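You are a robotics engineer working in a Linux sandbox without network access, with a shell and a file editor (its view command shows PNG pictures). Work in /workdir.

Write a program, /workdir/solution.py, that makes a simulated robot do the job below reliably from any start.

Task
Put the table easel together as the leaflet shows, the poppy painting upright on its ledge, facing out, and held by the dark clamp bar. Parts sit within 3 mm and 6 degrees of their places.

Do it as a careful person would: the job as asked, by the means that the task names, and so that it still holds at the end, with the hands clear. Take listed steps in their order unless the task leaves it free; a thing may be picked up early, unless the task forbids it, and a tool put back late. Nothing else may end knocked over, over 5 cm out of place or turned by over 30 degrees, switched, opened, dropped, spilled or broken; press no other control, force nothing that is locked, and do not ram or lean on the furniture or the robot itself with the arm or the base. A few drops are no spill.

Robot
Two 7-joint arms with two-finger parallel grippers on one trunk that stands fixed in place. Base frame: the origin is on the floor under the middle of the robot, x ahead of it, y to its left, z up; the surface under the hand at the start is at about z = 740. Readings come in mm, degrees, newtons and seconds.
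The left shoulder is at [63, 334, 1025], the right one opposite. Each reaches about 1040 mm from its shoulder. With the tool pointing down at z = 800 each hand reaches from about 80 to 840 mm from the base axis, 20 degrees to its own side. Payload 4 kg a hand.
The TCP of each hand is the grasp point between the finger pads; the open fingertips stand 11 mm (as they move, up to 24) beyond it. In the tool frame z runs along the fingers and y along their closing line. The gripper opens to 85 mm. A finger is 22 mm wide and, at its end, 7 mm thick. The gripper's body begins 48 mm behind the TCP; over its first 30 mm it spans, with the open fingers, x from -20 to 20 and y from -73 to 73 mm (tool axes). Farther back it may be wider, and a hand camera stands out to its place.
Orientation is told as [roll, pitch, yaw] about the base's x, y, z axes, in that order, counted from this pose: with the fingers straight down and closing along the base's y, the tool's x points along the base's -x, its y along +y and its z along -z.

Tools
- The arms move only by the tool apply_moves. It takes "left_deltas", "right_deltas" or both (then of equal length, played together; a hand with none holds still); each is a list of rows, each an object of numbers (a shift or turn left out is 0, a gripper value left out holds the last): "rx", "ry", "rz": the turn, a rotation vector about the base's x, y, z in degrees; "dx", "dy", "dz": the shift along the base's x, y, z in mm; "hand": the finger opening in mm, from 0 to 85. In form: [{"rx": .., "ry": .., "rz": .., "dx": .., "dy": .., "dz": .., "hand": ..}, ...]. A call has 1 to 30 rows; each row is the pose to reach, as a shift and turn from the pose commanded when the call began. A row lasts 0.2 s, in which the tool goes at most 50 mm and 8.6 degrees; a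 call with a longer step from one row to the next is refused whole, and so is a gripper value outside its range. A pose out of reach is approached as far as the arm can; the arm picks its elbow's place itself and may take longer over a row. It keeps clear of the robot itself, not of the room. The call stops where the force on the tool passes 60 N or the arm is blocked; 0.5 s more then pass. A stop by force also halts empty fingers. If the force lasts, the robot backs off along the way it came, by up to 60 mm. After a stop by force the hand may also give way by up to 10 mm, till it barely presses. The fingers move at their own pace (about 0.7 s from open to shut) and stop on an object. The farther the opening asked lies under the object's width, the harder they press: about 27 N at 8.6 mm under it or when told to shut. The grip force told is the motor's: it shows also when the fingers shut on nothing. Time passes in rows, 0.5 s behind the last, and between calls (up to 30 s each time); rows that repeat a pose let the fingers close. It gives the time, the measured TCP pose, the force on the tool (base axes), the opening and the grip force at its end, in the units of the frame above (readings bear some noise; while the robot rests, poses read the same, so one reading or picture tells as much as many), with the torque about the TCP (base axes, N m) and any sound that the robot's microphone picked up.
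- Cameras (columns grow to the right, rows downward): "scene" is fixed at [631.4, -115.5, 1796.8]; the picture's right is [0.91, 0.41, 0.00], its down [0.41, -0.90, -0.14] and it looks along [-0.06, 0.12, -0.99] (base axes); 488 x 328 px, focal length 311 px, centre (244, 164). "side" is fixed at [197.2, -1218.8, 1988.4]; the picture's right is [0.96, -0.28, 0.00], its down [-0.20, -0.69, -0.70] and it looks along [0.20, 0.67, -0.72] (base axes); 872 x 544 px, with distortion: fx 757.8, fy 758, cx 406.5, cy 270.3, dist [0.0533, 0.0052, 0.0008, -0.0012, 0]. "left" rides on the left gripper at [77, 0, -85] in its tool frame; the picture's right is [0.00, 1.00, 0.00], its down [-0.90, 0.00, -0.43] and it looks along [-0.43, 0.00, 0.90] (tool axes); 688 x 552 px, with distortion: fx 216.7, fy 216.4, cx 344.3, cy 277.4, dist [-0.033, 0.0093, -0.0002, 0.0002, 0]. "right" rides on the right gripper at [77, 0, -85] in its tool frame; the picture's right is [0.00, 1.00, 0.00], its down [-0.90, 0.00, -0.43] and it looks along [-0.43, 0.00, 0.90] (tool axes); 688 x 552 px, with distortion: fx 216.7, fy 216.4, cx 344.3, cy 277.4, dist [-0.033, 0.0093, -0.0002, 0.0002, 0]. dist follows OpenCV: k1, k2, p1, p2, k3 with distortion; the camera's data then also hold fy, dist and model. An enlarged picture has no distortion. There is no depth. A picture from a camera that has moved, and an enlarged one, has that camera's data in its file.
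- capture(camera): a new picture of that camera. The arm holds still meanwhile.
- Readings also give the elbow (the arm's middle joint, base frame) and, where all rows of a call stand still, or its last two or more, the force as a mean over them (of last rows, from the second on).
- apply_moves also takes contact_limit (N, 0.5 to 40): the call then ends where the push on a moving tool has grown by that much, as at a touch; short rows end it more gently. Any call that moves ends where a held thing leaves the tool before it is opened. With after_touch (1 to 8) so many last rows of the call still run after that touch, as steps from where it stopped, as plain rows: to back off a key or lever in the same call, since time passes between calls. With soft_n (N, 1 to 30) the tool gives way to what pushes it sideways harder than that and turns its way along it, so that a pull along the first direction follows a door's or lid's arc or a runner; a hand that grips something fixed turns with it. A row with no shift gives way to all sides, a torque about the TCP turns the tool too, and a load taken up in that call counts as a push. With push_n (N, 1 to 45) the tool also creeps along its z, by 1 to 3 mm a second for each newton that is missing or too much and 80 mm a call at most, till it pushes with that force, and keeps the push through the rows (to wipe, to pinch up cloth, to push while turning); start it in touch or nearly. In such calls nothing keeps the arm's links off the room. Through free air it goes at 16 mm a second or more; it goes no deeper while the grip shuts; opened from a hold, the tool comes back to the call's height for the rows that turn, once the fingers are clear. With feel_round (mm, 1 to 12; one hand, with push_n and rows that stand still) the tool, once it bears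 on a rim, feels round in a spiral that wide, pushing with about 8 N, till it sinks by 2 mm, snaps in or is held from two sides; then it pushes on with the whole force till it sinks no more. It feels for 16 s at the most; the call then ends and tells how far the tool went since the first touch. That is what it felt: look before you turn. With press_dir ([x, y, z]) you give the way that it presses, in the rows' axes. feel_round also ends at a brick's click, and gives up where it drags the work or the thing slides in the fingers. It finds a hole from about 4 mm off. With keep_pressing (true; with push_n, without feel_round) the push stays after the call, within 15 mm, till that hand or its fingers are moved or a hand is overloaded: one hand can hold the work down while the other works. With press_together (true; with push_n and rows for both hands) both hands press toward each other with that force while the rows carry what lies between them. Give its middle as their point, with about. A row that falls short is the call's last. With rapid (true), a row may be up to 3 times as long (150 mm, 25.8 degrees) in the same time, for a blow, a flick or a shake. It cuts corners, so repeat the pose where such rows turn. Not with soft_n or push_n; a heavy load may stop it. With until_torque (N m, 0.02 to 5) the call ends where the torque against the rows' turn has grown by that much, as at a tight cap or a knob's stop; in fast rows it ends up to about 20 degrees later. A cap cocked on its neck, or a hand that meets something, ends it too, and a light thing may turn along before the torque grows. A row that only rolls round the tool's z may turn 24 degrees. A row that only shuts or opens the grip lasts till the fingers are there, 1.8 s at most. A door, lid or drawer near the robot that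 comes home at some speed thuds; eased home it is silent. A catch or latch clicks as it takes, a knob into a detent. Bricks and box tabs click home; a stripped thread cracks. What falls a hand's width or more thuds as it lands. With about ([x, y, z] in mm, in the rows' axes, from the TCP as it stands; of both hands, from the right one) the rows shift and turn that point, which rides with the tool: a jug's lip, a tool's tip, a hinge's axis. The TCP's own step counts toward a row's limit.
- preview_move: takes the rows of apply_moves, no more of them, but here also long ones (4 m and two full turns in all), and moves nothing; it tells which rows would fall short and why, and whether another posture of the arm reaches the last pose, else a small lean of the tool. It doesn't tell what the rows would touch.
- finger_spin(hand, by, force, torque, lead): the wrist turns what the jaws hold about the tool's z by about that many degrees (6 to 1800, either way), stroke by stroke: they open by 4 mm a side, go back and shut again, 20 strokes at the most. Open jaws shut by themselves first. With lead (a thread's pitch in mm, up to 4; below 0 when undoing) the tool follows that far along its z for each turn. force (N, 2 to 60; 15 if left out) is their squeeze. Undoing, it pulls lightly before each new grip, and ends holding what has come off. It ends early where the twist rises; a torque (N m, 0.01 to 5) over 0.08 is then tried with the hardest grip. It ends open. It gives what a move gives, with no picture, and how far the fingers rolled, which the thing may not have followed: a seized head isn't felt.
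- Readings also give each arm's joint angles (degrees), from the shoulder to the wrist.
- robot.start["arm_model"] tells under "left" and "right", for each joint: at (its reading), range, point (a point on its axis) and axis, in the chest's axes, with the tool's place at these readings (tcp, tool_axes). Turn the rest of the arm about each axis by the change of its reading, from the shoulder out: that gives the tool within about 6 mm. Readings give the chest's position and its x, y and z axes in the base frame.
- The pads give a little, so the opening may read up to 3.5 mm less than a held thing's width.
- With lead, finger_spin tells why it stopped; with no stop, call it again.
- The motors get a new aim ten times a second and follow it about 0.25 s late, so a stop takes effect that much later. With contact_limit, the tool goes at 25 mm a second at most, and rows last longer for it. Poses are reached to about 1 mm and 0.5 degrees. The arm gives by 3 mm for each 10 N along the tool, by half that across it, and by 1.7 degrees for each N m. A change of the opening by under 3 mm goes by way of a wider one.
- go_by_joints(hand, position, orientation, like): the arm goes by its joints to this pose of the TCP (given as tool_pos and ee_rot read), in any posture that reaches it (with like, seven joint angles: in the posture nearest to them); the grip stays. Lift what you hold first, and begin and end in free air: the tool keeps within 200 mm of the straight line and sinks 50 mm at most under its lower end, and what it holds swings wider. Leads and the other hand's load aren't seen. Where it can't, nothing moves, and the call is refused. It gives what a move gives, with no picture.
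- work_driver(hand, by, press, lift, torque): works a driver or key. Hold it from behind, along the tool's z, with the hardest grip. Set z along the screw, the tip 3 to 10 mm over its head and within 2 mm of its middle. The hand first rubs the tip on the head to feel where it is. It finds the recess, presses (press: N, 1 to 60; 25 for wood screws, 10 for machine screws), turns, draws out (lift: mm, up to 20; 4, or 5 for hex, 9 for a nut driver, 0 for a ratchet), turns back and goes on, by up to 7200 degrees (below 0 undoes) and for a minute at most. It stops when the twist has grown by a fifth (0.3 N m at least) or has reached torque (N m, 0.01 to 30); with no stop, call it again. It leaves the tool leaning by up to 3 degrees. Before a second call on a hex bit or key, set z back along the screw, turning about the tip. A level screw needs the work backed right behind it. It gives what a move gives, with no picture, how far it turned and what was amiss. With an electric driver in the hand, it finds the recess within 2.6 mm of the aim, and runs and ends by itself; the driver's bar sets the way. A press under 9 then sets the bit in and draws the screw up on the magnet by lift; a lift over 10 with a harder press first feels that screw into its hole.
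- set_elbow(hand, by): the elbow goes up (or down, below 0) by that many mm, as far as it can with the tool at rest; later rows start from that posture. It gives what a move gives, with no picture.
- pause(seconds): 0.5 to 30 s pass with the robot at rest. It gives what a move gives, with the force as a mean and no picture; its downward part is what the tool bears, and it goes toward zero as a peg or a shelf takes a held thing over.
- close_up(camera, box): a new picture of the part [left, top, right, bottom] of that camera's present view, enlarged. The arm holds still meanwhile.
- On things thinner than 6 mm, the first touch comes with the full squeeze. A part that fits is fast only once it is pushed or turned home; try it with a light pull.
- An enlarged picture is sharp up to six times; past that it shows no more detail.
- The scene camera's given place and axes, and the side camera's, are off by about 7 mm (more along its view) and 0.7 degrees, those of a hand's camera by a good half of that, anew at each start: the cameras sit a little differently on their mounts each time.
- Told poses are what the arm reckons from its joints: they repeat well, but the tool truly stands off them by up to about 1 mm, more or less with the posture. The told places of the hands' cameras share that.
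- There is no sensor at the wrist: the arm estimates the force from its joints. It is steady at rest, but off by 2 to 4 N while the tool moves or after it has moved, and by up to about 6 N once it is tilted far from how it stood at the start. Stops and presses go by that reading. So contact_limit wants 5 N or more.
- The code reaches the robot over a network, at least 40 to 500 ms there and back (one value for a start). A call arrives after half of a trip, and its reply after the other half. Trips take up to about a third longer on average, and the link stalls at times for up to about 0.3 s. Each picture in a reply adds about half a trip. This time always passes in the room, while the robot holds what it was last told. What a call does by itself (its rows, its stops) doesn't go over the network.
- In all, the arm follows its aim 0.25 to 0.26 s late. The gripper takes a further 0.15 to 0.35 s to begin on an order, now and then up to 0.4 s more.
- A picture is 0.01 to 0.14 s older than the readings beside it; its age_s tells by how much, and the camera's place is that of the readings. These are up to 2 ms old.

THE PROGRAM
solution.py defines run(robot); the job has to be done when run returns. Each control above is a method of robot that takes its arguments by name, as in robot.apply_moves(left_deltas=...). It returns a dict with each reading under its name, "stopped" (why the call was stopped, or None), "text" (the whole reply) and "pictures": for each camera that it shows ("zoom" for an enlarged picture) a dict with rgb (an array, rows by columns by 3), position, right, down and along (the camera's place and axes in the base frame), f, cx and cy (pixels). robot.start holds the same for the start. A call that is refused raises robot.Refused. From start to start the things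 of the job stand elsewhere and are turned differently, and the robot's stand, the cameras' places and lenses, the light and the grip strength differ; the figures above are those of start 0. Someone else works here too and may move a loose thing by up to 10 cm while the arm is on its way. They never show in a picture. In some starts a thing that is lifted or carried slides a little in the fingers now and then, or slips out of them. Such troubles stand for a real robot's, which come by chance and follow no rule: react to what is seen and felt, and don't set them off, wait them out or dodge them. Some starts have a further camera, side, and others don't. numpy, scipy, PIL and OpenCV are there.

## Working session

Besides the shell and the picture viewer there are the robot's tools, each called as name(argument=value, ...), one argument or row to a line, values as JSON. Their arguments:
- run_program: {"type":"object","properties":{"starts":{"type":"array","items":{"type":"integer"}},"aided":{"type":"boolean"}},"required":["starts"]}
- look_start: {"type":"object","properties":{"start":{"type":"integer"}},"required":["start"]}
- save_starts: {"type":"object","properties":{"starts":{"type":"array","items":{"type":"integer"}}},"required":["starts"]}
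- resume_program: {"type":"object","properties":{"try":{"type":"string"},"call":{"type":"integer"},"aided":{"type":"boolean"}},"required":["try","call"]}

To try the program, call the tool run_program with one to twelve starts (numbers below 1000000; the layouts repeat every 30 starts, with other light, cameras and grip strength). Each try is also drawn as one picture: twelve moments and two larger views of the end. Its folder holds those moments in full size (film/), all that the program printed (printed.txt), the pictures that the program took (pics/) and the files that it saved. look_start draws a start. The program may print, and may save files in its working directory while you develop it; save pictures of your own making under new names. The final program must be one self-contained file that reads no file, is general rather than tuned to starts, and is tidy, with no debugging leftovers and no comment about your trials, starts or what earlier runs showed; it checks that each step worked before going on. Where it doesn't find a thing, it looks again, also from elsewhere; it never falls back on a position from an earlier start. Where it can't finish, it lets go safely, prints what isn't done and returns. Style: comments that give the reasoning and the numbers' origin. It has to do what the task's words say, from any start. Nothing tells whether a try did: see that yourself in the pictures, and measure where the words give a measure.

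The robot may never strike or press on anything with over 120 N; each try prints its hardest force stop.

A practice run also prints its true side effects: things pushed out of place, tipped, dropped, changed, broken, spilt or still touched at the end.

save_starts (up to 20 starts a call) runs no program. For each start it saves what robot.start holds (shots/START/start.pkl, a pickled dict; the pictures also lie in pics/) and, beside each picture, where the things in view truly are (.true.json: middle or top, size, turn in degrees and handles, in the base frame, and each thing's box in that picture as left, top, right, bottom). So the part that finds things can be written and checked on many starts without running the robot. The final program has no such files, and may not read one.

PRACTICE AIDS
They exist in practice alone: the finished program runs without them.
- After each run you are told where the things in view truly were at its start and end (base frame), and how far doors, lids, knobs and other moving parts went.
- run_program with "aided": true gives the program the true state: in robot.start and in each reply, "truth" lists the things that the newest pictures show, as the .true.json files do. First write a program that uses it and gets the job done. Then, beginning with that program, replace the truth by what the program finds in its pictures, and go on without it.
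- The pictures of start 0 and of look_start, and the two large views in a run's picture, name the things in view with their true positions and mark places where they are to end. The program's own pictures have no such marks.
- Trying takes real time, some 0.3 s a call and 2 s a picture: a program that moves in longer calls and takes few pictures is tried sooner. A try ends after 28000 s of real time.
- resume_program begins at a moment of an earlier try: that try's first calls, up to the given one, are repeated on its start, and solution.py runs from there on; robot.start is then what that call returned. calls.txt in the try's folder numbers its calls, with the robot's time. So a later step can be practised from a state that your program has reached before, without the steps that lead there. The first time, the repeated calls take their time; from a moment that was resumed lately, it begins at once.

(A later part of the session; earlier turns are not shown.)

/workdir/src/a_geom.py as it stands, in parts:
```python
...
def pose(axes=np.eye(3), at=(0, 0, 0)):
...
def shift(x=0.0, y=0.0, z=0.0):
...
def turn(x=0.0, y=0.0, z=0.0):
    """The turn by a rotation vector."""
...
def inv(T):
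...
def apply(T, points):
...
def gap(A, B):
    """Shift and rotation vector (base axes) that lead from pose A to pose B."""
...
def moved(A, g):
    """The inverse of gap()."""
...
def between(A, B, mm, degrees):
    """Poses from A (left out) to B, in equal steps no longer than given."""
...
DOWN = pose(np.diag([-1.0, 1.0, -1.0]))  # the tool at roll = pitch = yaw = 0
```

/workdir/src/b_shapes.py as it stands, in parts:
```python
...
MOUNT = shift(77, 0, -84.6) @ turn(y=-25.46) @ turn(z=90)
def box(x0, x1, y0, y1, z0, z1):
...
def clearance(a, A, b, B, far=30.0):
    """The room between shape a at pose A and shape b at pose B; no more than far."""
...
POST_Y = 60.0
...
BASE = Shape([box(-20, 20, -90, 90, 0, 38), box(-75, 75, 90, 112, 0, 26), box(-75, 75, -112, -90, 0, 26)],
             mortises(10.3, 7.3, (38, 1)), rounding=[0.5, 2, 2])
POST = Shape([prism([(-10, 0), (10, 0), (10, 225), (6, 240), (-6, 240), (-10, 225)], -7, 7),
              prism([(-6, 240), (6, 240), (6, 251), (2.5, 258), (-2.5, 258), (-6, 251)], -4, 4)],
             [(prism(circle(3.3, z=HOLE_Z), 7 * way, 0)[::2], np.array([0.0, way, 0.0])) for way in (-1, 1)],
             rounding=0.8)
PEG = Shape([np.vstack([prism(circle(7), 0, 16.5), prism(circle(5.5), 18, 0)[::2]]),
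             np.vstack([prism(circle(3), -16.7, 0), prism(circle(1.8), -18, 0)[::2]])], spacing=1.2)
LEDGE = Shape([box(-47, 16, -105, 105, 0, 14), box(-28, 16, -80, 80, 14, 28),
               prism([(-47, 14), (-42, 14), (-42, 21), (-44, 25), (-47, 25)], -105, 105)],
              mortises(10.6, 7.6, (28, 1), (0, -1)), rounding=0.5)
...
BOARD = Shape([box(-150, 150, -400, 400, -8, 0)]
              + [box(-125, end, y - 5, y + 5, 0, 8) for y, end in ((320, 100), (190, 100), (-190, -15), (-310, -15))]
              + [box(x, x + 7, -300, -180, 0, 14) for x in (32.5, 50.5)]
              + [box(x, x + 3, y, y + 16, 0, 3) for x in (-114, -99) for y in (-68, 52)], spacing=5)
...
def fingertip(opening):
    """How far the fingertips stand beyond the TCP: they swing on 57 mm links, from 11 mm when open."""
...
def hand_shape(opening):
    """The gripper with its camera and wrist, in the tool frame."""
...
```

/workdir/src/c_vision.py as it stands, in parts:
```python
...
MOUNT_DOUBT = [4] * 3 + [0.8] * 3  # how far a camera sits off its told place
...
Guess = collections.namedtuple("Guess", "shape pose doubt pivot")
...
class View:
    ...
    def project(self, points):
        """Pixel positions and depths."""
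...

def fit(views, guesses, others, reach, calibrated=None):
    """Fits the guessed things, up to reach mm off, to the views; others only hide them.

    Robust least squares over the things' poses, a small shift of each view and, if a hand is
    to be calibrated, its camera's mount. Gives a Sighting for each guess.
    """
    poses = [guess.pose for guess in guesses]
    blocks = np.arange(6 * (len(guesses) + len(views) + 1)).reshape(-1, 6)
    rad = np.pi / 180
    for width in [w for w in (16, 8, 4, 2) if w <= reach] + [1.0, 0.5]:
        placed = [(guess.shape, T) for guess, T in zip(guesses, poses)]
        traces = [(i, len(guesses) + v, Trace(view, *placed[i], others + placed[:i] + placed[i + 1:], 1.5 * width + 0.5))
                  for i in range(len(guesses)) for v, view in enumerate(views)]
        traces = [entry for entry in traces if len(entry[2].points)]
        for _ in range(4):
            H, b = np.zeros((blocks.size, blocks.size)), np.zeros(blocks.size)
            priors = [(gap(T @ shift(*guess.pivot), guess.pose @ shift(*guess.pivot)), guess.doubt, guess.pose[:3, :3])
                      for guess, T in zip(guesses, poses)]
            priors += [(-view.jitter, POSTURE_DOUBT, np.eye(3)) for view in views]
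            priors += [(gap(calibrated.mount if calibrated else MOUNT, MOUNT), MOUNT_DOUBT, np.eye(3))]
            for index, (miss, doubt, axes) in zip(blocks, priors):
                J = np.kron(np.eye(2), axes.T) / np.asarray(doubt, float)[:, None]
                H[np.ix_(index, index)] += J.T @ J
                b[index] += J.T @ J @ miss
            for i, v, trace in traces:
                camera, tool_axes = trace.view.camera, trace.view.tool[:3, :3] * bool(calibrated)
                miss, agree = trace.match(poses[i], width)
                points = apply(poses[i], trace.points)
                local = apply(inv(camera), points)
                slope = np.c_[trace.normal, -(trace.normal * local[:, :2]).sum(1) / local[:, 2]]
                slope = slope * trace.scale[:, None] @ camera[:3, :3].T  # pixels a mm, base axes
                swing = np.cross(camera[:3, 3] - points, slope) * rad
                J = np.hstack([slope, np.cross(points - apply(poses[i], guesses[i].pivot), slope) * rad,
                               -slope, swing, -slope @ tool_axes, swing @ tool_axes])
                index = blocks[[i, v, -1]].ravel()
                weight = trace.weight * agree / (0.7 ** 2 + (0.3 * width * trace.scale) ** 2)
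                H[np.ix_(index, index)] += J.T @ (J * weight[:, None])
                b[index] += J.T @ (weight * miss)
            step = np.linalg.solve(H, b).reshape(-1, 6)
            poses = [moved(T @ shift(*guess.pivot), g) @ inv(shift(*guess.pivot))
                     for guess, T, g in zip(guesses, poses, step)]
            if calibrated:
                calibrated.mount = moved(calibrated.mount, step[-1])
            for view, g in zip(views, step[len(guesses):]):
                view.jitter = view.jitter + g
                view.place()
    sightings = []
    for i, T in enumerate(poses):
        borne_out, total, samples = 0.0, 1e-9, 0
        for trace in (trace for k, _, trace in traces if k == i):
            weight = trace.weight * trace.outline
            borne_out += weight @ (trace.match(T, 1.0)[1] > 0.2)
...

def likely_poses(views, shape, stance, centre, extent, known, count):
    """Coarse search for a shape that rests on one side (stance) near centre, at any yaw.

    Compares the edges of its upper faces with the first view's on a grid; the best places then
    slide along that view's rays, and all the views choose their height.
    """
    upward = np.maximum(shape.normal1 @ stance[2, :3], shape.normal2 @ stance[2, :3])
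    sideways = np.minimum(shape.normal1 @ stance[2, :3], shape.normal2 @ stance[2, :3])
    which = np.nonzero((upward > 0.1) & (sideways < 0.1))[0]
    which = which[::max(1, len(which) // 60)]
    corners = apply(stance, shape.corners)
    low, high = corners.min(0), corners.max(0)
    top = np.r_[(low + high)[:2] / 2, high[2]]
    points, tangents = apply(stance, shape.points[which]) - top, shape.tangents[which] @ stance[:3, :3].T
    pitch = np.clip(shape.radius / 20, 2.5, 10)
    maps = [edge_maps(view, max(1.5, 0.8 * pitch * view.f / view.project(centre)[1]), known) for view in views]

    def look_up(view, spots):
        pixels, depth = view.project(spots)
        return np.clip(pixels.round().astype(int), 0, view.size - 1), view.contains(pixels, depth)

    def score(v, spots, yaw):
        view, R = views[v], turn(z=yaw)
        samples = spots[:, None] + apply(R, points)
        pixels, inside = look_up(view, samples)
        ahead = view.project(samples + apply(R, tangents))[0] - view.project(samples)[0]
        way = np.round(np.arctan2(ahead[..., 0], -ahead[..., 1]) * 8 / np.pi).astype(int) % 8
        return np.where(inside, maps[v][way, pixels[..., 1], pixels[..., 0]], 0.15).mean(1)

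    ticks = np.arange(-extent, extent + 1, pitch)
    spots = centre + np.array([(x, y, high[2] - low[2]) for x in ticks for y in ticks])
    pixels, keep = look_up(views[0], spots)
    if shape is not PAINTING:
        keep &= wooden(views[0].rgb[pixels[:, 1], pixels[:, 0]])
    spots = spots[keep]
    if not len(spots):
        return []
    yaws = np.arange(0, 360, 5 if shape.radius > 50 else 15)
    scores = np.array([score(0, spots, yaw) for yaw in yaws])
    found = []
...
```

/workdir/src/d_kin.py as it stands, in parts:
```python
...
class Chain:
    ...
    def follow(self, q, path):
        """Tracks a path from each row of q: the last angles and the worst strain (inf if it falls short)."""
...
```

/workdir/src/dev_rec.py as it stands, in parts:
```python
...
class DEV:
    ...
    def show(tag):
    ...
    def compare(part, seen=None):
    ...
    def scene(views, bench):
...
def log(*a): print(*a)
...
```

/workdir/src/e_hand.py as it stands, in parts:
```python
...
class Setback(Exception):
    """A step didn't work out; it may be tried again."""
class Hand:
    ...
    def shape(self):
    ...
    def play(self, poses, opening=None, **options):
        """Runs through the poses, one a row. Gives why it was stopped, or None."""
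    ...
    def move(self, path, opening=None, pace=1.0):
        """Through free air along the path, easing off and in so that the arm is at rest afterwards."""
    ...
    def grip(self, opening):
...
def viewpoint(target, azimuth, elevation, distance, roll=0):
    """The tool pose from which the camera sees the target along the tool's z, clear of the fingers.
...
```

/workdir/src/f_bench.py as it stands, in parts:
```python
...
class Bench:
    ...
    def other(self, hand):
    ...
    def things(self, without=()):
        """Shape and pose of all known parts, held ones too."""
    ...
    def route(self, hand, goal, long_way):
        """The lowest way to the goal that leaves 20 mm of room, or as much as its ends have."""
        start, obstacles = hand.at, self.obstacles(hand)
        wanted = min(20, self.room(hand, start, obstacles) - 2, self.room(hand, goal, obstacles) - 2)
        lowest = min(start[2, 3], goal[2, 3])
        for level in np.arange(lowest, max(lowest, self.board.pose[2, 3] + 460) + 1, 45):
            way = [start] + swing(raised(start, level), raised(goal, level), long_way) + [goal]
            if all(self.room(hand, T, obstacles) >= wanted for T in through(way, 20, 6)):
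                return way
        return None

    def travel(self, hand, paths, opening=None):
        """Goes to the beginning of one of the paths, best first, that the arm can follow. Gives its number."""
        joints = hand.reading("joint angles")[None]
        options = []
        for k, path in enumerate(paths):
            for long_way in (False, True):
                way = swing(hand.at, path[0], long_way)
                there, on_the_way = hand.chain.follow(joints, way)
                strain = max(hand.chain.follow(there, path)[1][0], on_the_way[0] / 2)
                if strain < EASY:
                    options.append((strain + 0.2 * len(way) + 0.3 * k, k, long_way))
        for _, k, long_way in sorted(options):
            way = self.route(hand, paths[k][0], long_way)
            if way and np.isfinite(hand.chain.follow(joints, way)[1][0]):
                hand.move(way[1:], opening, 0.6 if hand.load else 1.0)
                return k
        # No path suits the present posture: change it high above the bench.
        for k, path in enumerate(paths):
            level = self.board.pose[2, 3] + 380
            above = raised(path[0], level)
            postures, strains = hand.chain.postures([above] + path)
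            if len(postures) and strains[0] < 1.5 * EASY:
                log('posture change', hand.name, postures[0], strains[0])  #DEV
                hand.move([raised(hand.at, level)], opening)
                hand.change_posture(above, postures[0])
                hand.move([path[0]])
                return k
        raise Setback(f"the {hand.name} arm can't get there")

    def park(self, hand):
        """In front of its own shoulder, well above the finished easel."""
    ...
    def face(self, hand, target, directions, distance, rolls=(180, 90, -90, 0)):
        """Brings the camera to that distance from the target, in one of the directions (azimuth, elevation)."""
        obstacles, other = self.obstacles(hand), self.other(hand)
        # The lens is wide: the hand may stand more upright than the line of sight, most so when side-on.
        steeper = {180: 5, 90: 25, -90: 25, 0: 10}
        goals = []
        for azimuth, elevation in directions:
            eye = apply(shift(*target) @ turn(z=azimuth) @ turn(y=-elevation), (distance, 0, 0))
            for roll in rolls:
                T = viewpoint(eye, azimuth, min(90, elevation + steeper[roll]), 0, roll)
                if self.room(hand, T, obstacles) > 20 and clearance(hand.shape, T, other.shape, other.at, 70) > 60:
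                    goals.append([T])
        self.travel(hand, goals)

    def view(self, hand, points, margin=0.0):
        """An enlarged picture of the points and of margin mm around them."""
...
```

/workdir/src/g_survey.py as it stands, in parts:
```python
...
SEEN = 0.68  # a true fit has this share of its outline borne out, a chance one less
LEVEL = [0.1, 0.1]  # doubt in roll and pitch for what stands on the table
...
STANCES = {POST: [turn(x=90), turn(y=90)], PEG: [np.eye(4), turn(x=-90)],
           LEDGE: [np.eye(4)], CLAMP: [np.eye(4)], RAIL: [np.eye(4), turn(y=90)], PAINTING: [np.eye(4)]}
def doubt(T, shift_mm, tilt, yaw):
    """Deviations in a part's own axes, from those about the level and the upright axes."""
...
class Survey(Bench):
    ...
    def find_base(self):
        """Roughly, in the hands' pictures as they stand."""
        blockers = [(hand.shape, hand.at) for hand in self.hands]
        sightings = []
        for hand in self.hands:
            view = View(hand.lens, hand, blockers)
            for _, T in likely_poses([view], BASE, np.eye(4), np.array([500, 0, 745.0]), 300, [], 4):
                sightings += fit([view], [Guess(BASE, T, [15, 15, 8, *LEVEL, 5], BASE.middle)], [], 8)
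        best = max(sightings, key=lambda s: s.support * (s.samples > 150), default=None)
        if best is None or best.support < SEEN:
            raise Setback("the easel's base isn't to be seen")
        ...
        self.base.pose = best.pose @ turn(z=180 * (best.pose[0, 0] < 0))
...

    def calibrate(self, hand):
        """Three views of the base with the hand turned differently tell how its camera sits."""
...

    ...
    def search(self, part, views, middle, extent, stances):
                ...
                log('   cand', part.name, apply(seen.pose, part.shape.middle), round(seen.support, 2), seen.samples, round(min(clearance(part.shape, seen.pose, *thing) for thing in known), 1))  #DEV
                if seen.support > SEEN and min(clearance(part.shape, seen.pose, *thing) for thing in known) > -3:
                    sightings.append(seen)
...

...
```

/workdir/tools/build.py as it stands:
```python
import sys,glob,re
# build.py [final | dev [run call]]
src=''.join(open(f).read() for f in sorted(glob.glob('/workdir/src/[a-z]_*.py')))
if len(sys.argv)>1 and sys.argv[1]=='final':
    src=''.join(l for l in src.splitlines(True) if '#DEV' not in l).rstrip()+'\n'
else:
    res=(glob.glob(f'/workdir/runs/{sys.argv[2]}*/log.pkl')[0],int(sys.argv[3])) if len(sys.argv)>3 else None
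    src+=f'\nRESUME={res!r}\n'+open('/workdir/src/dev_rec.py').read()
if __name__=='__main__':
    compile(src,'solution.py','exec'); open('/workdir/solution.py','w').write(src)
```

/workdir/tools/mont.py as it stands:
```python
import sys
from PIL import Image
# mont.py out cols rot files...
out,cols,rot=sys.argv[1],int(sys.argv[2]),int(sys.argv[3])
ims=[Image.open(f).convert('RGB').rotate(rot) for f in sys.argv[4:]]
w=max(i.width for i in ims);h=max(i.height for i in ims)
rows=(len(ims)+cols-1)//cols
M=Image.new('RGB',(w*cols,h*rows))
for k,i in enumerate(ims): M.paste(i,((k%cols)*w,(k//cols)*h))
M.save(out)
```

```bash
cd /workdir && ls -la runs/009_start0 runs/009_start0/pics; head -c 3000 runs/009_start0/printed.txt; cat runs/009_start0/calls.txt; tail -25 solution.py; tail -20 runs/008_start3/solution.py
```

```text
runs/009_start0:
total 1420
drwxr-xr-x 4 agent agent    4096 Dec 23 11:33 .
drwxr-xr-x 9 agent agent    4096 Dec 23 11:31 ..
-rw-r--r-- 1 agent agent     444 Jan  1  1970 calls.txt
drwxr-xr-x 2 agent agent    4096 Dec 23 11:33 film
-rw-r--r-- 1 agent agent 1375686 Jan  1  1970 film.png
drwxr-xr-x 2 agent agent    4096 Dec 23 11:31 pics
-rw-r--r-- 1 agent agent    5790 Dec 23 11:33 printed.txt
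-rw-r--r-- 1 agent agent   47911 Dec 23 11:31 solution.py

runs/009_start0/pics:
total 7484
drwxr-xr-x 2 agent agent   4096 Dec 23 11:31 .
drwxr-xr-x 4 agent agent   4096 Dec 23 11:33 ..
-rw-r--r-- 1 agent agent    270 Jan  1  1970 000_left.json
-rw-r--r-- 1 agent agent 605781 Jan  1  1970 000_left.png
-rw-r--r-- 1 agent agent    271 Jan  1  1970 000_right.json
-rw-r--r-- 1 agent agent 523098 Jan  1  1970 000_right.png
-rw-r--r-- 1 agent agent    193 Jan  1  1970 000_scene.json
-rw-r--r-- 1 agent agent 237218 Jan  1  1970 000_scene.png
-rw-r--r-- 1 agent agent    276 Jan  1  1970 000_side.json
-rw-r--r-- 1 agent agent 696417 Jan  1  1970 000_side.png
-rw-r--r-- 1 agent agent    200 Jan  1  1970 005_zoom.json
-rw-r--r-- 1 agent agent 533625 Jan  1  1970 005_zoom.png
-rw-r--r-- 1 agent agent    197 Jan  1  1970 007_zoom.json
-rw-r--r-- 1 agent agent 481621 Jan  1  1970 007_zoom.png
-rw-r--r-- 1 agent agent    194 Jan  1  1970 010_zoom.json
-rw-r--r-- 1 agent agent 512784 Jan  1  1970 010_zoom.png
-rw-r--r-- 1 agent agent    197 Jan  1  1970 012_zoom.json
-rw-r--r-- 1 agent agent 533562 Jan  1  1970 012_zoom.png
-rw-r--r-- 1 agent agent    197 Jan  1  1970 015_zoom.json
-rw-r--r-- 1 agent agent 521774 Jan  1  1970 015_zoom.png
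-rw-r--r-- 1 agent agent    199 Jan  1  1970 019_zoom.json
-rw-r--r-- 1 agent agent 600887 Jan  1  1970 019_zoom.png
-rw-r--r-- 1 agent agent    195 Jan  1  1970 021_zoom.json
-rw-r--r-- 1 agent agent 563685 Jan  1  1970 021_zoom.png
-rw-r--r-- 1 agent agent    192 Jan  1  1970 024_zoom.json
-rw-r--r-- 1 agent agent 583256 Jan  1  1970 024_zoom.png
-rw-r--r-- 1 agent agent    196 Jan  1  1970 026_zoom.json
-rw-r--r-- 1 agent agent 584107 Jan  1  1970 026_zoom.png
-rw-r--r-- 1 agent agent    190 Jan  1  1970 029_zoom.json
-rw-r--r-- 1 agent agent 590081 Jan  1  1970 029_zoom.png
base [585.67 -37.97 750.39] 0.9
   #1 t=9.3 l apply [443.5, 404.3, 1090.3] [-0.1, -0.3, -89.9] F [0.5, -0.5, 0.5] o 85.0 0.1 J [26, 13, 48, 87, -10, 84, -67]  
   #2 t=14.8 r apply [508.6, -102.8, 954.0] [-0.1, 0.0, -140.0] F [3.1, -2.5, 0.3] o 85.0 0.0 J [22, 30, -6, 82, 3, 67, 10]  
   #4 t=18.1 r apply [555.6, -38.2, 950.5] [0.1, -0.2, 180.0] F [1.6, -2.6, -1.5] o 85.0 0.1 J [32, 40, 3, 65, -2, 74, -28]  
   #6 t=22.8 r apply [586.1, -86.8, 946.4] [0.2, -24.6, 89.9] F [3.0, -1.4, -1.2] o 85.0 0.0 J [19, 37, 13, 78, -35, 65, -84]  
calib right [-1.54 -1.42  0.09 -0.06 -0.25 -0.04] [575.36 -34.49 745.84] 0.9790550123824051
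   #8 t=26.2 r apply [509.2, -180.9, 1028.2] [-0.3, -0.2, 90.0] F [2.4, -2.0, 0.8] o 85.0 0.1 J [33, 23, 23, 81, -9, 76, -99]  
   #10 t=29.2 r apply [612.8, -181.3, 1035.2] [0.1, 0.1, 90.1] F [1.9, -2.7, -1.7] o 85.0 0.0 J [25, 38, 22, 54, -13, 89, -96]  
   #12 t=32.9 r apply [440.4, -405.6, 1089.9] [0.1, 0.1, 90.1] F [0.2, -4.1, -0.3] o 85.0 0.1 J [11, 10, 28, 87, -5, 83, -72]  
   #13 t=38.2 l apply [498.7, 30.1, 948.9] [0.0, 0.4, 139.7] F [0.2, 0.5, 1.1] o 85.0 0.0 J [41, 34, 12, 77, -7, 68, 11]  
   #15 t=41.4 l apply [544.5, -34.5, 946.5] [0.0, -0.3, 179.9] F [-0.8, -0.5, 0.4] o 85.0 0.0 J [45, 45, 20, 57, -14, 79, -28]  
   #17 t=46.1 l apply [575.3, 15.1, 942.2] [0.0, -24.7, -89.8] F [1.1, -0.9, 1.9] o 85.0 0.1 J [35, 40, 28, 77, -46, 67, -84]  
calib left [ 6.57  2.82  0.51 -0.27  0.13  0.45] [575.93 -34.61 748.51] 0.9687128001004747
   #19 t=49.5 l apply [507.5, 105.1, 1026.9] [-0.1, 0.0, -89.9] F [-1.0, -0.1, -0.6] o 85.0 0.0 J [51, 30, 42, 75, -20, 81, -99]  
   #21 t=52.6 l apply [610.9, 104.7, 1034.3] [-0.1, 0.0, -89.9] F [-0.2, 0.0, 1.0] o 85.0 0.0 J [36, 44, 39, 47, -26, 94, -98]  
   cand ledge [ 835.08 -203.59  749.75] 0.29 897 30.0
   cand ledge [ 828.3  -175.78  746.15] 0.27 895 30.0
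   cand ledge [ 854.5  -220.12  734.45] 0.32 881 30.0
   cand ledge [ 842.42 -255.85  754.17] 0.32 802 30.0
   cand ledge [543.93 220.5  770.86] 0.97 889 -0.8
   cand ledge [545.12 236.55 775.58] 0.42 883 -6.9
   cand ledge [544.31 192.15 772.87] 0.47 863 -4.3
   cand ledge [544.82 220.51 770.69] 0.53 885 -3.9
ledge [543.93 220.5  770.86] [ 0.13  0.27 -0.2 ] (0.97, 889) err [1.93 0.5  0.86]
   cand post [ 470.06 -289.2   760.75] 0.99 484 -3.6
   cand post [ 470.12 -271.01  760.92] 0.45 484 -3.3
   cand post [ 469.58 -289.81  758.93] 0.42 414 -4.8
   cand post [ 469.06 -308.56  756.53] 0.39 427 -6.9
   cand post [471.18 219.75 763.22] 0.98 484 -1.6
   cand post [471.05 201.6  763.11] 0.44 484 -1.8
   cand post [471.16 218.43 763.17] 0.4 480 -1.7
   cand post [471.27 236.35 763.64] 0.36 483 -1.4
post [471.18 219.75 763.22] [  -1.8  -126.48 -126.97] (0.98, 484) err [1.18 0.75 0.22]
   cand post [ 470.06 -289.2   760.75] 0.99 484 -3.6
   cand post [ 470.12 -271.01  760.92] 0.45 484 -3.3
   cand post [ 469.58 -289.81  758.93] 0.42 414 -4.8
   cand post [ 469.06 -308.56  756.53] 0.39 427 -6.9
   cand post [787.9  -54.08 748.37] 0.481 9.3 s apply_moves
2 14.8 s apply_moves
3 15.1 s close_up
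4 18.1 s apply_moves
5 18.3 s close_up
6 22.8 s apply_moves
7 23.0 s close_up
8 26.2 s apply_moves
9 26.5 s close_up
10 29.2 s apply_moves
11 29.5 s close_up
12 32.9 s apply_moves
13 38.2 s apply_moves
14 38.4 s close_up
15 41.4 s apply_moves
16 41.7 s close_up
17 46.1 s apply_moves
18 46.4 s close_up
19 49.5 s apply_moves
20 49.8 s close_up
21 52.6 s apply_moves
22 52.8 s close_up
                except s.Refused as e: r = str(e)
            s.calls.append((name, kw, r))
            if isinstance(r, str): print('   REFUSED', name, r); raise s.Refused(r)
            s.n += 1
            s.truth = r.get('truth') or s.truth
            if 'clock' in r:
                h = kw.get('hand') or ('left' if 'left_deltas' in kw else 'right' if 'right_deltas' in kw else s.h); s.h = h
                extra = [l for l in r['text'].split('\n') if not l.startswith(('left_', 'right_', 'chest', 'clock', 'left joints', 'right joints'))]
                print(f'   #{s.n} t={r["clock"]} {h[0]}', name[:5], r[h+'_tool_pos'], r[h+'_ee_rot'], 'F', r[h+'_contact_force'], 'o', r[h+'_opening'], r[h+'_gripper_force'], 'J', [int(a) for a in r[h+'_joint angles']], {k: v for k, v in kw.items() if k in ('contact_limit', 'push_n', 'soft_n')} or '', r['stopped'] or '', *extra)
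            return r
        return call
_run = run
def run(robot):
    old = pickle.load(open(RESUME[0], 'rb')) if RESUME else None
    rec = Rec(robot, old, RESUME[1] if RESUME else 0)
    t0 = time.time()
    real = sys.stdout
    if not getattr(robot, 'offline', 0): sys.stdout = open('dev.txt', 'w')
    try: _run(rec)
    except Exception: traceback.print_exc(file=sys.stdout); raise
    finally:
        print('cpu', round(time.process_time()), 'real', round(time.time() - t0))
        if not getattr(robot, 'offline', 0):
            pickle.dump(rec.calls, open('log.pkl', 'wb')); sys.stdout.close(); sys.stdout = real
            print(''.join(l for l in open('dev.txt') if not l.startswith(' '))[-1200:])
        p.see(L,B+[0,60,38],90,90,160,6,'socket')
        p.go(L,shift(430,350,1100)@turn(z=-90)@DOWN)
        for az,el,roll,d in((90,90,0,280),(90,65,0,300),(90,60,180,300),(0,90,0,280),(45,70,0,280),(135,60,90,260),(135,60,0,330)):
            p.see(Rr,B+[0,0,25],-az,el,d,2,'cal',-roll)
        p.see(Rr,B+[0,-60,38],-90,90,160,6,'socket')
        p.see(Rr,B+[-110,-51,7],-90,90,160,6,'peg')
        p.see(Rr,B+[-110,-51,7],-100,40,190,6,'peg side')
        p.see(Rr,B+[-20,-240,25],-90,90,330,2,'right top')
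        p.see(Rr,B+[-20,-240,45],-120,55,320,2,'right side')
        p.see(Rr,B+[40,-290,10],-90,40,300,5,'stand')
        p.see(Rr,B+[-25,-272,14],-90,90,260,6,'rail hole')
        p.go(Rr,shift(450,-150,980)@turn(z=180)@DOWN)
        p.see(L,[450,-150,1070],90,0,330,1.7,'gripper side')
        p.go(Rr,shift(450,-150,980)@turn(z=90)@DOWN)
        p.shot(L,[142,12,546,336],'gripper open')
        for o in (50,20,0):
            p.move(Rr,hand=o); p.rest(Rr)
            p.shot(L,[230,50,458,232],'gripper %d'%o)
            p.shot(Rr,None,'fingers')
    finally: p.save()
```

```bash
cd /workdir && python3 tools/mont.py v/a.png 2 0 runs/009_start0/pics/012_zoom.png runs/009_start0/pics/015_zoom.png runs/009_start0/pics/026_zoom.png runs/009_start0/pics/029_zoom.png
```

```text
(no output)
```

View /workdir/v/a.png

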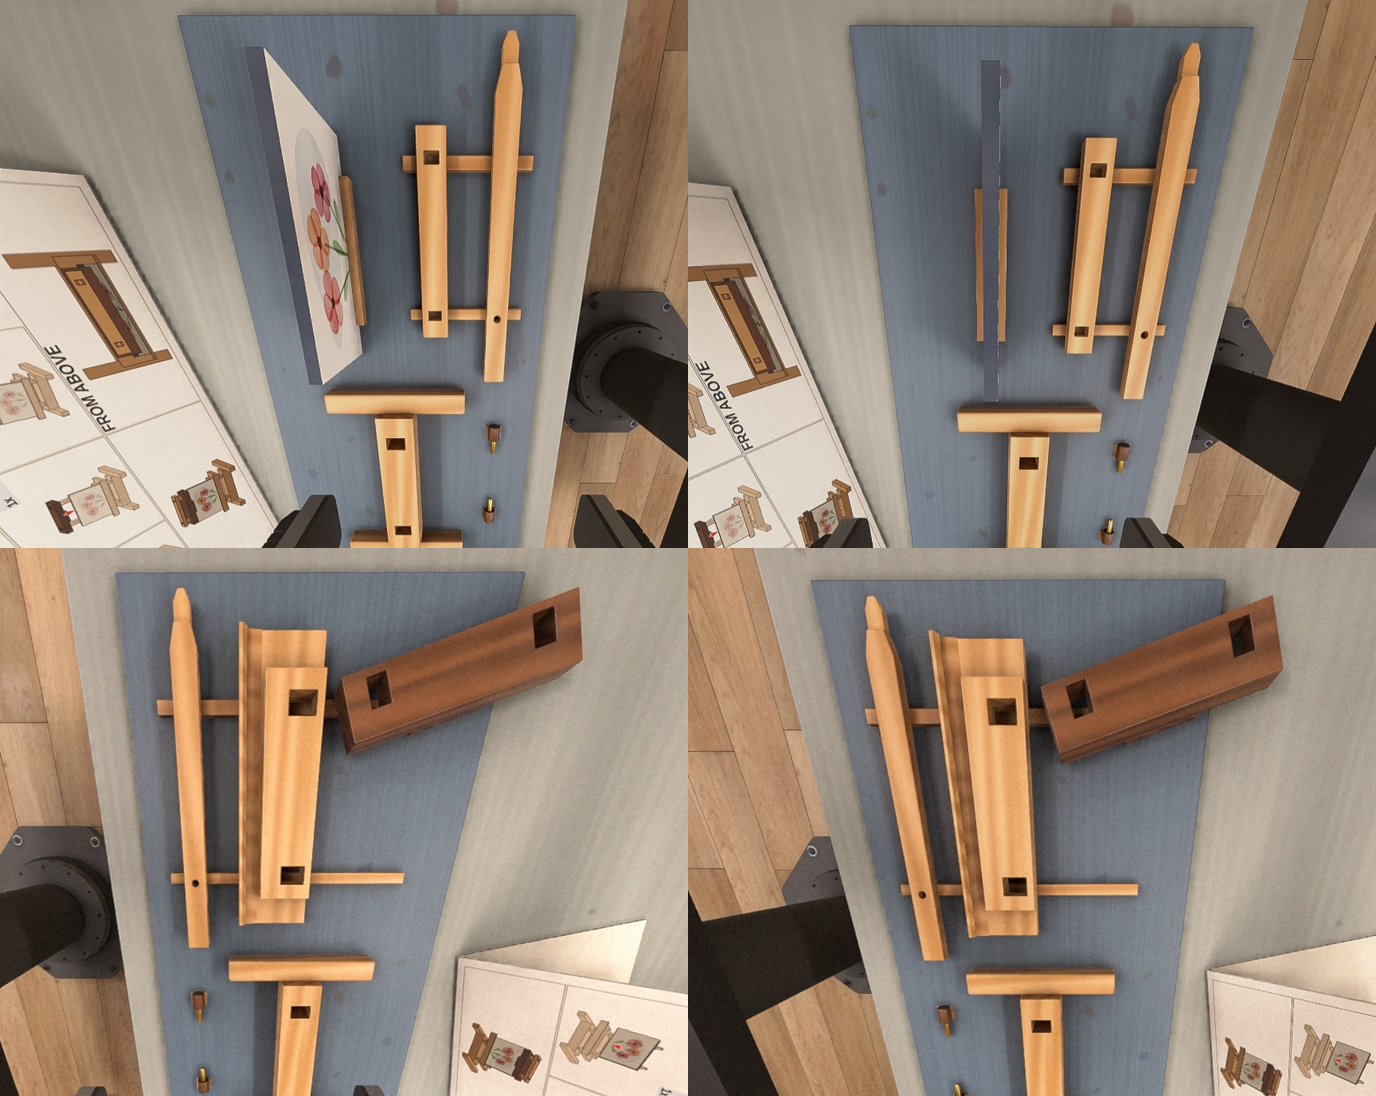

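```bash
cd /workdir && python3 - <<'E'
p='src/dev_rec.py'; s=open(p).read()
s=s.replace("getattr(robot, 'offline', 0)","('offline' in vars(type(robot)))")
s=s.replace("pickle.dump(rec.calls, open('log.pkl', 'wb')); sys.stdout.close()","f = open('log.pkl', 'wb'); pickle.dump(rec.calls, f); f.close(); sys.stdout.close()")
open(p,'w').write(s)
p='src/c_vision.py'; s=open(p).read()
s=s.replace('''def fit(views, guesses, others, reach, calibrated=None):''','''def fit(views, guesses, others, reach, calibrated=()):''')
s=s.replace('''    Robust least squares over the things' poses, a small shift of each view and, if a hand is
    to be calibrated, its camera's mount. Gives a Sighting for each guess.''','''    Robust least squares over the things' poses, a small shift of each view and the camera
    mounts of the hands that are to be calibrated. Gives a Sighting for each guess.''')
s=s.replace("len(views) + 1)).reshape(-1, 6)","len(views) + len(calibrated))).reshape(-1, 6)\n    mounts = {hand: len(guesses) + len(views) + k for k, hand in enumerate(calibrated)}")
s=s.replace("priors += [(gap(calibrated.mount if calibrated else MOUNT, MOUNT), MOUNT_DOUBT, np.eye(3))]","priors += [(gap(hand.mount, MOUNT), MOUNT_DOUBT, np.eye(3)) for hand in calibrated]")
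s=s.replace("trace.view.tool[:3, :3] * bool(calibrated)","trace.view.tool[:3, :3]")
s=s.replace('''                J = np.hstack([slope, np.cross(points - apply(poses[i], guesses[i].pivot), slope) * rad,
                               -slope, swing, -slope @ tool_axes, swing @ tool_axes])
                index = blocks[[i, v, -1]].ravel()
''','''                J = np.hstack([slope, np.cross(points - apply(poses[i], guesses[i].pivot), slope) * rad, -slope, swing])
                index = blocks[[i, v]].ravel()
                if trace.view.hand in mounts:
                    J = np.hstack([J, -slope @ tool_axes, swing @ tool_axes])
                    index = np.r_[index, blocks[mounts[trace.view.hand]]]
''')
s=s.replace('''            if calibrated:
                calibrated.mount = moved(calibrated.mount, step[-1])
''','''            for hand, k in mounts.items():
                hand.mount = moved(hand.mount, step[k])
''')
s=s.replace('''def likely_poses(views, shape, stance, centre, extent, known, count):
    """Coarse search for a shape that rests on one side (stance) near centre, at any yaw.''','''def likely_poses(views, shape, stance, area, known, count):
    """Coarse search for a shape that rests on one side (stance) in a level area (its corners), at any yaw.''')
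s=s.replace("view.project(centre)[1])","view.project(area.mean(0))[1])")
s=s.replace('''    ticks = np.arange(-extent, extent + 1, pitch)
    spots = centre + np.array([(x, y, high[2] - low[2]) for x in ticks for y in ticks])
''','''    xs, ys = (np.arange(area[:, k].min(), area[:, k].max(), pitch) for k in (0, 1))
    spots = np.array([(x, y, area[0, 2] + high[2] - low[2]) for x in xs for y in ys])
''')
open(p,'w').write(s)

p='src/f_bench.py'; s=open(p).read()
s=s.replace('''        goals = []
        for azimuth, elevation in directions:
            eye = apply(shift(*target) @ turn(z=azimuth) @ turn(y=-elevation), (distance, 0, 0))
            for roll in rolls:
                T = viewpoint(eye, azimuth, min(90, elevation + steeper[roll]), 0, roll)
                if self.room(hand, T, obstacles) > 20 and clearance(hand.shape, T, other.shape, other.at, 70) > 60:
                    goals.append([T])
        self.travel(hand, goals)
''','''        for azimuth, elevation in directions:
            eye = apply(shift(*target) @ turn(z=azimuth) @ turn(y=-elevation), (distance, 0, 0))
            goals = [viewpoint(eye, azimuth, min(90, elevation + steeper[roll]), 0, roll) for roll in rolls]
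            goals = [T for T in goals
                     if self.room(hand, T, obstacles) > 20 and clearance(hand.shape, T, other.shape, other.at, 70) > 60]
            if self.travel(hand, [[T] for T in goals]) is not None:
                return True
        return False
''')
s=s.replace('''        raise Setback(f"the {hand.name} arm can't get there")
''','''        return None
''').replace("can follow. Gives its number.","can follow.\n\n        Gives that path's number, or None.\n        ")
open(p,'w').write(s)

p='src/g_survey.py'; s=open(p).read()
s=s.replace("np.array([500, 0, 745.0]), 300, [], 4)","box(200, 800, -300, 300, 745, 745), [], 4)")
a=s.index('    def calibrate'); 
s=s[:a]+'''    def calibrate(self, hand, earlier):
        """Views of the base with the hand turned and leaning in different ways tell how its camera sits."""
        views, outer = [], 90 * hand.side
        for azimuth, elevation, roll in ((outer, 40, 0), (180, 50, 180), (-outer, 50, 180), (0, 85, 0)):
            middle = apply(self.base.pose, BASE.middle)
            if self.face(hand, middle, [(azimuth, elevation), (azimuth, min(90, elevation + 15))], 270, [roll]):
                views.append(self.view(hand, apply(self.base.pose, BASE.corners), 50))
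        for reach, seen in ((16, views), (4, earlier + views)):
            guesses = [Guess(BASE, self.base.pose, [10, 10, 10, *LEVEL, 3], BASE.middle)]
            self.base.pose = fit(seen, guesses, [], reach, {view.hand: None for view in seen})[0].pose
            log('calib', hand.name, gap(MOUNT, hand.mount), self.base.pose[:3, 3], DEV.last[3][0].support)  #DEV
        DEV.show('calib')  #DEV
        return views

    def overview(self, hand, y):
        """Two views from above of the board's stretch around y; gives them and that stretch's corners."""
        middle = self.board.pose @ shift(y=y)
        views = []
        for azimuth in (180, 0):
            self.face(hand, middle[:3, 3], [(azimuth, 78), (azimuth, 86)], 370, [90, -90])
            views.append(self.view(hand, apply(middle, box(-240, 240, -190, 190, 0, 0))))
        return views, apply(middle, box(-230, 180, -230, 230, 0, 0))

    def search(self, part, views, area, stances):
        """The best sighting of the part in the views, or None."""
        known = self.things([part])
        sightings = []
        for stance in stances:
            for _, T in likely_poses(views, part.shape, stance, area, known, 4):
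                seen = fit(views, [Guess(part.shape, T, doubt(T, 8, 10, 6), part.shape.middle)], known, 8)[0]
                log('   cand', part.name, round(_, 2), apply(seen.pose, part.shape.middle), round(seen.support, 2), seen.samples, round(min(clearance(part.shape, seen.pose, *thing) for thing in known), 1))  #DEV
                if seen.support > SEEN and min(clearance(part.shape, seen.pose, *thing) for thing in known) > -4:
                    sightings.append(seen)
        return max(sightings, key=lambda s: s.support, default=None)

    def survey(self):
        self.find_base()
        stretches, close = [], []
        for hand in self.hands:
            self.park(self.other(hand))
            close += self.calibrate(hand, close)
            stretches.append(self.overview(hand, 220 * hand.side))
        views = [view for pair, _ in stretches for view in pair]
        guess = Guess(BOARD, self.base.pose, [15, 15, 0.3, *LEVEL, 3], BOARD.middle)
        self.board.pose = fit(views, [guess], self.things([self.board]), 16)[0].pose
        log('board', self.board.pose[:3, 3])  #DEV
        stretches.append((close[:-3:-1], apply(self.board.pose, box(-160, 0, -130, 130, 0, 0))))
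        for part in self.parts[2:]:
            found = [self.search(part, pair, area, STANCES[part.shape][:1]) for pair, area in (stretches[2:] if part.shape is PEG else stretches[:2])]
            best = max(filter(None, found), key=lambda s: s.support, default=None)
            part.pose = best and best.pose
            DEV.compare(part, best)  #DEV
        DEV.scene(views, self)  #DEV


'''
open(p,'w').write(s)
E
cat > src/h_work.py <<'E'
def leaning(side, tilt):
    """The tool over a part, closing along its x, leaning out to one side with the camera on that side."""
    return turn(x=-side * tilt) @ turn(z=-90 * side) @ DOWN


def pinch(x, y, z, side, tilt, width):
    """The tool's pose on a part when the middle of the closed fingertips' end is at x, y, z."""
    return shift(x, y, z) @ leaning(side, tilt) @ shift(z=-fingertip(width))


class Work(Survey):
    def feel(self, hand, goal, limit, step=4.0):
        return hand.play(between(hand.at, goal, step, 1.0) + [goal], contact_limit=limit)

    def pick(self, hand, part, grasps, width, alike):
        for again in (0, 1):
            obstacles = self.obstacles(hand, [part])
            options = []
            for k, grasp in enumerate(grasps):
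                for S in alike:
                    T = part.pose @ S @ grasp
                    if T[2, 2] > -0.6: continue
                    for spare in (14, 8, 4):
                        room = min(clearance(hand_shape(o), T, *thing) for o in (width, width + spare) for thing in obstacles)
                        if room > 1:
                            options.append((k, S, grasp, width + spare, room)); break
            k, S, grasp, opening, room = options[0]
            log('grasp', part.name, k, opening, room)
            part.pose = part.pose @ S
            T = part.pose @ grasp
            if again: break
            self.travel(hand, [[T @ shift(z=-60), T]], opening)
            view = self.view(hand, apply(part.pose, part.shape.corners), 15)
            seen = fit([view], [Guess(part.shape, part.pose, doubt(part.pose, 0.7, 0.5, 2), part.shape.middle)], self.things([part]), 4)[0]
            DEV.show('pick')
            part.pose = seen.pose
            DEV.compare(part, seen)
        hand.move([T @ shift(z=-35)], opening)
        self.feel(hand, T, 8)
        hand.grip(0)
        hand.load, hand.hold = part, inv(grasp)
        hand.move([shift(z=40) @ hand.at], pace=0.3)

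    def measure(self, hand, carriers, spots):
        part = hand.load
        self.things()
        views = []
        for h in (hand, self.other(hand)):
            views.append(self.view(h, np.vstack([spots, apply(part.pose, (0, 0, 0))]), 35))
        views.append(self.view(h, np.vstack([spots, apply(part.pose, part.shape.corners)]), 20))
        guesses = [Guess(part.shape, part.pose, [1, 4, 4, 5, 1, 1], inv(hand.hold)[:3, 3])]
        guesses += [Guess(c.shape, c.pose, [2, 2, 0.5, 0.1, 0.1, 1], c.shape.middle) for c in carriers]
        seen = fit(views, guesses, self.things([part] + carriers), 4)
        DEV.show('measure')
        for p, s in zip([part] + carriers, seen):
            log('  moved', p.name, gap(p.pose, s.pose))
            p.pose = s.pose
            DEV.compare(p, s)
        log('  jitter', *DEV.last[6])
        hand.hold = inv(hand.at) @ part.pose

    def post(self, hand):
        side = hand.side
        part = max(self.posts, key=lambda p: side * p.pose[1, 3])
        self.park(self.other(hand))
        self.pick(hand, part, [pinch(0, -4 * side, z, side, 45, 20) for z in (80, 90)], 20, [np.eye(4), turn(z=180)])
        entry = lambda h: self.base.pose @ shift(0, side * POST_Y, 38 + h) @ inv(hand.hold)
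        self.travel(hand, [[entry(25), entry(-30)]])
        spot = apply(self.base.pose, (0, side * POST_Y, 38))
        self.face(self.other(hand), spot + (0, 0, 30), [(180 + 20 * side, 30), (180 + 40 * side, 40), (180 + 40 * side, 55)], 220)
        self.measure(hand, [self.base], [spot])
        for _ in range(2):
            hand.move([entry(3)], pace=0.2)
            self.measure(hand, [self.base], [spot])
            log('rel', gap(self.base.pose @ shift(0, side * POST_Y, 38), part.pose))
        self.feel(hand, entry(-4), 6, 1.0)
        self.things(); log('rel', gap(self.base.pose @ shift(0, side * POST_Y, 38), part.pose))
        self.feel(hand, entry(-40), 8, 2.0)
        self.things(); log('rel', gap(self.base.pose @ shift(0, side * POST_Y, 38), part.pose))
        self.measure(hand, [self.base], [spot]); log('rel', gap(self.base.pose @ shift(0, side * POST_Y, 38), part.pose))
        if part.pose[2, 3] < spot[2] - 5:
            self.feel(hand, entry(-42), 20, 1.0)
            self.measure(hand, [self.base], [spot]); log('rel', gap(self.base.pose @ shift(0, side * POST_Y, 38), part.pose))
            self.feel(hand, shift(z=8) @ hand.at, 28, 1.0)
            self.measure(hand, [self.base], [spot]); log('rel', gap(self.base.pose @ shift(0, side * POST_Y, 38), part.pose))
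            self.feel(hand, entry(-42), 15, 1.0)
            hand.grip(45); hand.load = None
            hand.move([hand.at @ shift(z=-60)])
            views = [self.view(h, apply(part.pose, POST.corners), 20) for h in self.hands]
            seen = fit(views, [Guess(POST, part.pose, [2, 2, 3, 2, 2, 2], (0, 0, 20)), Guess(BASE, self.base.pose, [2, 2, 0.5, 0.1, 0.1, 1], BASE.middle)], self.things([part, self.base]), 4)
            DEV.show('verify')
            part.pose, self.base.pose = seen[0].pose, seen[1].pose
            DEV.compare(part, seen[0]); log('rel', gap(self.base.pose @ shift(0, side * POST_Y, 38), part.pose))


def run(robot):
    w = Work(robot)
    w.survey()
    for hand in w.hands[::-1]:
        w.post(hand)
E
python3 tools/build.py dev
```

```text
(no output)
```

run_program(
  starts=[0],
  aided=true,
)

```text
start 0: the program crashed; ended at 68 s after 23 calls; force stops 0; side effects: none; picture: runs/010_start0/film.png
truly, at the start (base frame, mm): easel post middle [470.0, 219.0, 763.0], turned 89.0 degrees; easel peg middle [465.0, 16.0, 755.0], turned -164.0 degrees; easel post middle [470.0, -289.0, 763.0], turned 91.0 degrees; easel peg middle [465.0, -86.0, 755.0], turned -164.0 degrees; easel ledge middle [542.0, 220.0, 770.0], turned -90.0 degrees; poppy painting middle [615.0, -275.0, 808.0], turned -90.0 degrees; dark clamp bar middle [674.0, 299.0, 762.0], turned 18.0 degrees; easel top rail middle [530.0, -285.0, 763.0], turned -90.0 degrees; easel base middle [575.0, -35.0, 767.0], turned -90.0 degrees; table easel drawing board middle [570.0, -35.0, 751.0], turned -90.0 degrees; table easel leaflet middle [890.0, -113.0, 873.0], turned -78.0 degrees
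truly, at the end (base frame, mm): easel post middle [470.0, 219.0, 763.0], turned 89.0 degrees; easel peg middle [465.0, 16.0, 755.0], turned -164.0 degrees; easel post middle [470.0, -289.0, 763.0], turned 91.0 degrees; easel peg middle [465.0, -86.0, 755.0], turned -164.0 degrees; easel ledge middle [542.0, 220.0, 770.0], turned -90.0 degrees; poppy painting middle [615.0, -275.0, 808.0], turned -90.0 degrees; dark clamp bar middle [674.0, 299.0, 762.0], turned 18.0 degrees; easel top rail middle [530.0, -285.0, 763.0], turned -90.0 degrees; easel base middle [575.0, -35.0, 767.0], turned -90.0 degrees; table easel drawing board middle [570.0, -35.0, 751.0], turned -90.0 degrees
 [585.67 -37.97 750.39] 0.9
calib right [-2.54 -1.39 -2.5  -0.1  -0.2  -0.11] [574.83 -34.81 748.34] 0.9565432576548242
calib right [-2.5  -1.29 -2.54 -0.08 -0.21 -0.09] [574.83 -34.78 748.38] 0.9565432576548242
calib left [ 6.27  2.15  0.53 -0.28  0.11  0.23] [575.45 -34.67 748.37] 0.9842550101438663
calib left [ 6.11  2.05  0.57 -0.29  0.12  0.22] [575.26 -34.68 748.27] 0.9697096540029774
board [570.82 -34.43 748.55]
ledge [543.75 220.82 770.81] [0.15 0.17 0.02] (0.96, 905) err [1.75 0.82 0.81]
post [ 469.75 -288.58  763.16] [90.04  1.63 -1.47] (0.98, 484) err [-0.25  0.42  0.16]
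post [470.91 219.83 763.2 ] [  -2.44 -126.09 -126.29] (0.96, 483) err [0.91 0.83 0.2 ]
painting [ 615.13 -274.95  809.01] [   0.03    0.2  -179.98] (0.93, 396) err [0.13 0.05 1.01]
clamp bar [675.26 299.94 762.4 ] [ -7.59   9.18 107.44] (0.99, 578) err [1.26 0.94 0.4 ]
top rail [ 530.11 -284.74  763.39] [ 0.08 -0.3   0.12] (0.99, 430) err [0.11 0.26 0.39]
peg [464.36 -86.54 746.35] [ 0.01  0.17 -0.25] (1.0, 4) err [-0.64 -0.54 -8.65]
peg [464.18  18.8  741.8 ] [  1.04  -0.58 179.52] (1.0, 16) err [ -0.82   2.8  -13.2 ]
Traceback (most recent call last):
IndexError: list index out of range
cpu 44 real 76

Traceback (most recent call last):
  File "solution.py", line 1031, in run
    try: _run(rec)
         ~~~~^^^^^
  File "solution.py", line 972, in run
    w.post(hand)
    ~~~~~~^^^^^^
  File "solution.py", line 938, in post
    self.pick(hand, part, [pinch(0, -4 * side, z, side, 45, 20) for z in (80, 90)], 20, [np.eye(4), turn(z=180)])
    ~~~~~~~~~^^^^^^^^^^^^^^^^^^^^^^^^^^^^^^^^^^^^^^^^^^^^^^^^^^^^^^^^^^^^^^^^^^^^^^^^^^^^^^^^^^^^^^^^^^^^^^^^^^^^
  File "solution.py", line 899, in pick
    k, S, grasp, opening, room = options[0]
                                 ~~~~~~~^^^
IndexError: list index out of range
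```

```bash
cd /workdir && cat > /tmp/a.py <<'E'
exec(open('/workdir/tools/dev.py').read())
P=shift(-105,125,15)@turn(x=-90)
for S in (np.eye(4),turn(z=180)):
  for tilt in (45,55,60):
    T=P@S@pinch(0,-4,80,1,tilt,20)
    if T[2,2]>0: continue
    for o in (20,24,28,34):
        print(tilt,o,[round(float(clearance(hand_shape(o),T,*t)),1) for t in [(BOARD,shift(x=-5)),(LEDGE,shift(-17,255,8)),(BASE,np.eye(4))]])
E
python3 /tmp/a.py; grep -n "cand peg" runs/010*/dev.txt; grep "#" runs/010*/dev.txt | cut -c1-170
```

```text
45 20 [3.2, 1.2, 30.0]
45 24 [3.4, 1.3, 30.0]
45 28 [3.6, 0.9, 30.0]
45 34 [4.0, -0.1, 30.0]
55 20 [4.7, 6.2, 30.0]
55 24 [4.9, 5.5, 30.0]
55 28 [5.1, 5.1, 30.0]
55 34 [5.6, 5.0, 30.0]
60 20 [5.5, 8.6, 30.0]
60 24 [5.7, 8.2, 30.0]
60 28 [5.9, 7.5, 30.0]
60 34 [6.4, 6.5, 30.0]
74:   cand peg 0.45 [465.23 -86.02 754.22] 0.89 184 -1.6
75:   cand peg 0.43 [464.89  17.12 753.3 ] 0.92 189 -2.0
76:   cand peg 0.38 [465.64  17.88 750.33] 0.89 131 -4.0
77:   cand peg 0.36 [464.36 -86.54 746.35] 1.0 4 -4.0
79:   cand peg 0.43 [464.89  17.12 753.3 ] 0.92 189 -2.0
80:   cand peg 0.38 [465.64  17.88 750.33] 0.89 131 -4.0
81:   cand peg 0.36 [464.7  -86.21 753.06] 0.99 137 -3.9
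82:   cand peg 0.33 [464.18  18.8  741.8 ] 1.0 16 -4.0
   #1 t=10.2 l apply [443.5, 404.4, 1090.6] [0.0, -0.2, -89.7] F [-0.1, 0.2, -1.1] o 85.0 0.1 J [26, 12, 48, 87, -9, 84, -68]  
   #2 t=17.1 r apply [576.0, -132.9, 941.2] [-24.7, -23.1, 139.8] F [1.5, -1.7, -2.2] o 85.0 0.1 J [2, 36, 0, 85, -37, 62, -29]  
   #3 t=19.8 r apply [585.4, -131.6, 927.6] [0.1, -40.1, 90.0] F [2.5, -2.3, -0.8] o 85.0 0.1 J [2, 39, 5, 85, -48, 65, -63]  
   #5 t=25.1 r apply [398.1, -38.1, 863.0] [-0.1, 35.3, 179.7] F [2.0, -3.4, -0.6] o 85.0 0.1 J [100, 37, 56, 127, -8, 8, -49]  
   #7 t=28.6 r apply [531.8, -37.7, 953.2] [-0.1, -0.3, -179.7] F [1.1, -1.8, -1.3] o 85.0 0.0 J [42, 38, 20, 70, -13, 73, -22]  
   #9 t=33.5 r apply [510.0, -335.4, 1028.4] [0.0, 0.2, -90.1] F [1.8, -0.9, -0.8] o 85.0 0.1 J [1, 20, 3, 84, -1, 75, 92]  
   #11 t=36.5 r apply [663.8, -335.1, 1027.4] [0.0, 0.2, -90.1] F [0.6, -2.8, -1.2] o 85.0 0.1 J [1, 43, 5, 45, -3, 91, 92]  
   #13 t=41.2 r apply [439.7, -405.3, 1090.5] [0.0, -0.3, -179.7] F [2.0, -2.4, -0.6] o 85.0 0.0 J [7, 10, 23, 87, -4, 83, 16]  
   #14 t=44.8 l apply [574.9, 59.4, 925.3] [0.3, -39.7, -90.6] F [1.1, -2.3, 2.6] o 85.0 0.1 J [24, 41, 27, 87, -63, 70, -60]  
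   #16 t=51.6 l apply [386.2, -35.1, 860.8] [0.4, 34.9, -179.8] F [-1.2, 0.3, -0.1] o 85.0 0.1 J [99, 39, 47, 116, 11, 17, -74]  
   #18 t=55.0 l apply [521.2, -35.4, 951.5] [-0.3, 0.2, 179.9] F [-0.5, 0.0, -0.6] o 85.0 0.0 J [45, 42, 15, 61, -10, 76, -31]  
   #20 t=60.0 l apply [508.7, 104.9, 1027.7] [0.1, 0.0, -89.9] F [0.6, -0.4, -0.7] o 85.0 0.0 J [48, 29, 37, 74, -18, 81, -101]  
   #22 t=67.1 l apply [660.9, 259.3, 1027.8] [-0.1, -0.1, 89.9] F [0.1, -0.8, 1.9] o 85.0 0.0 J [6, 43, -1, 44, 1, 91, 82]  
```

```bash
cd /workdir && python3 - <<'E'
p='src/g_survey.py'; s=open(p).read()
s=s.replace("if seen.support > SEEN and min(","if seen.support > SEEN and seen.samples > 100 and min(").replace("for thing in known) > -4:","for thing in known) > -3:")
open(p,'w').write(s)
p='src/h_work.py'; s=open(p).read()
s=s.replace("[pinch(0, -4 * side, z, side, 45, 20) for z in (80, 90)]","[pinch(0, -(5.5 if side > 0 else 4) * side, z, side, 50 + 5 * side, 20) for z in (80, 90)]")
open(p,'w').write(s)
E
python3 tools/build.py dev 010 23
```

```text
(no output)
```

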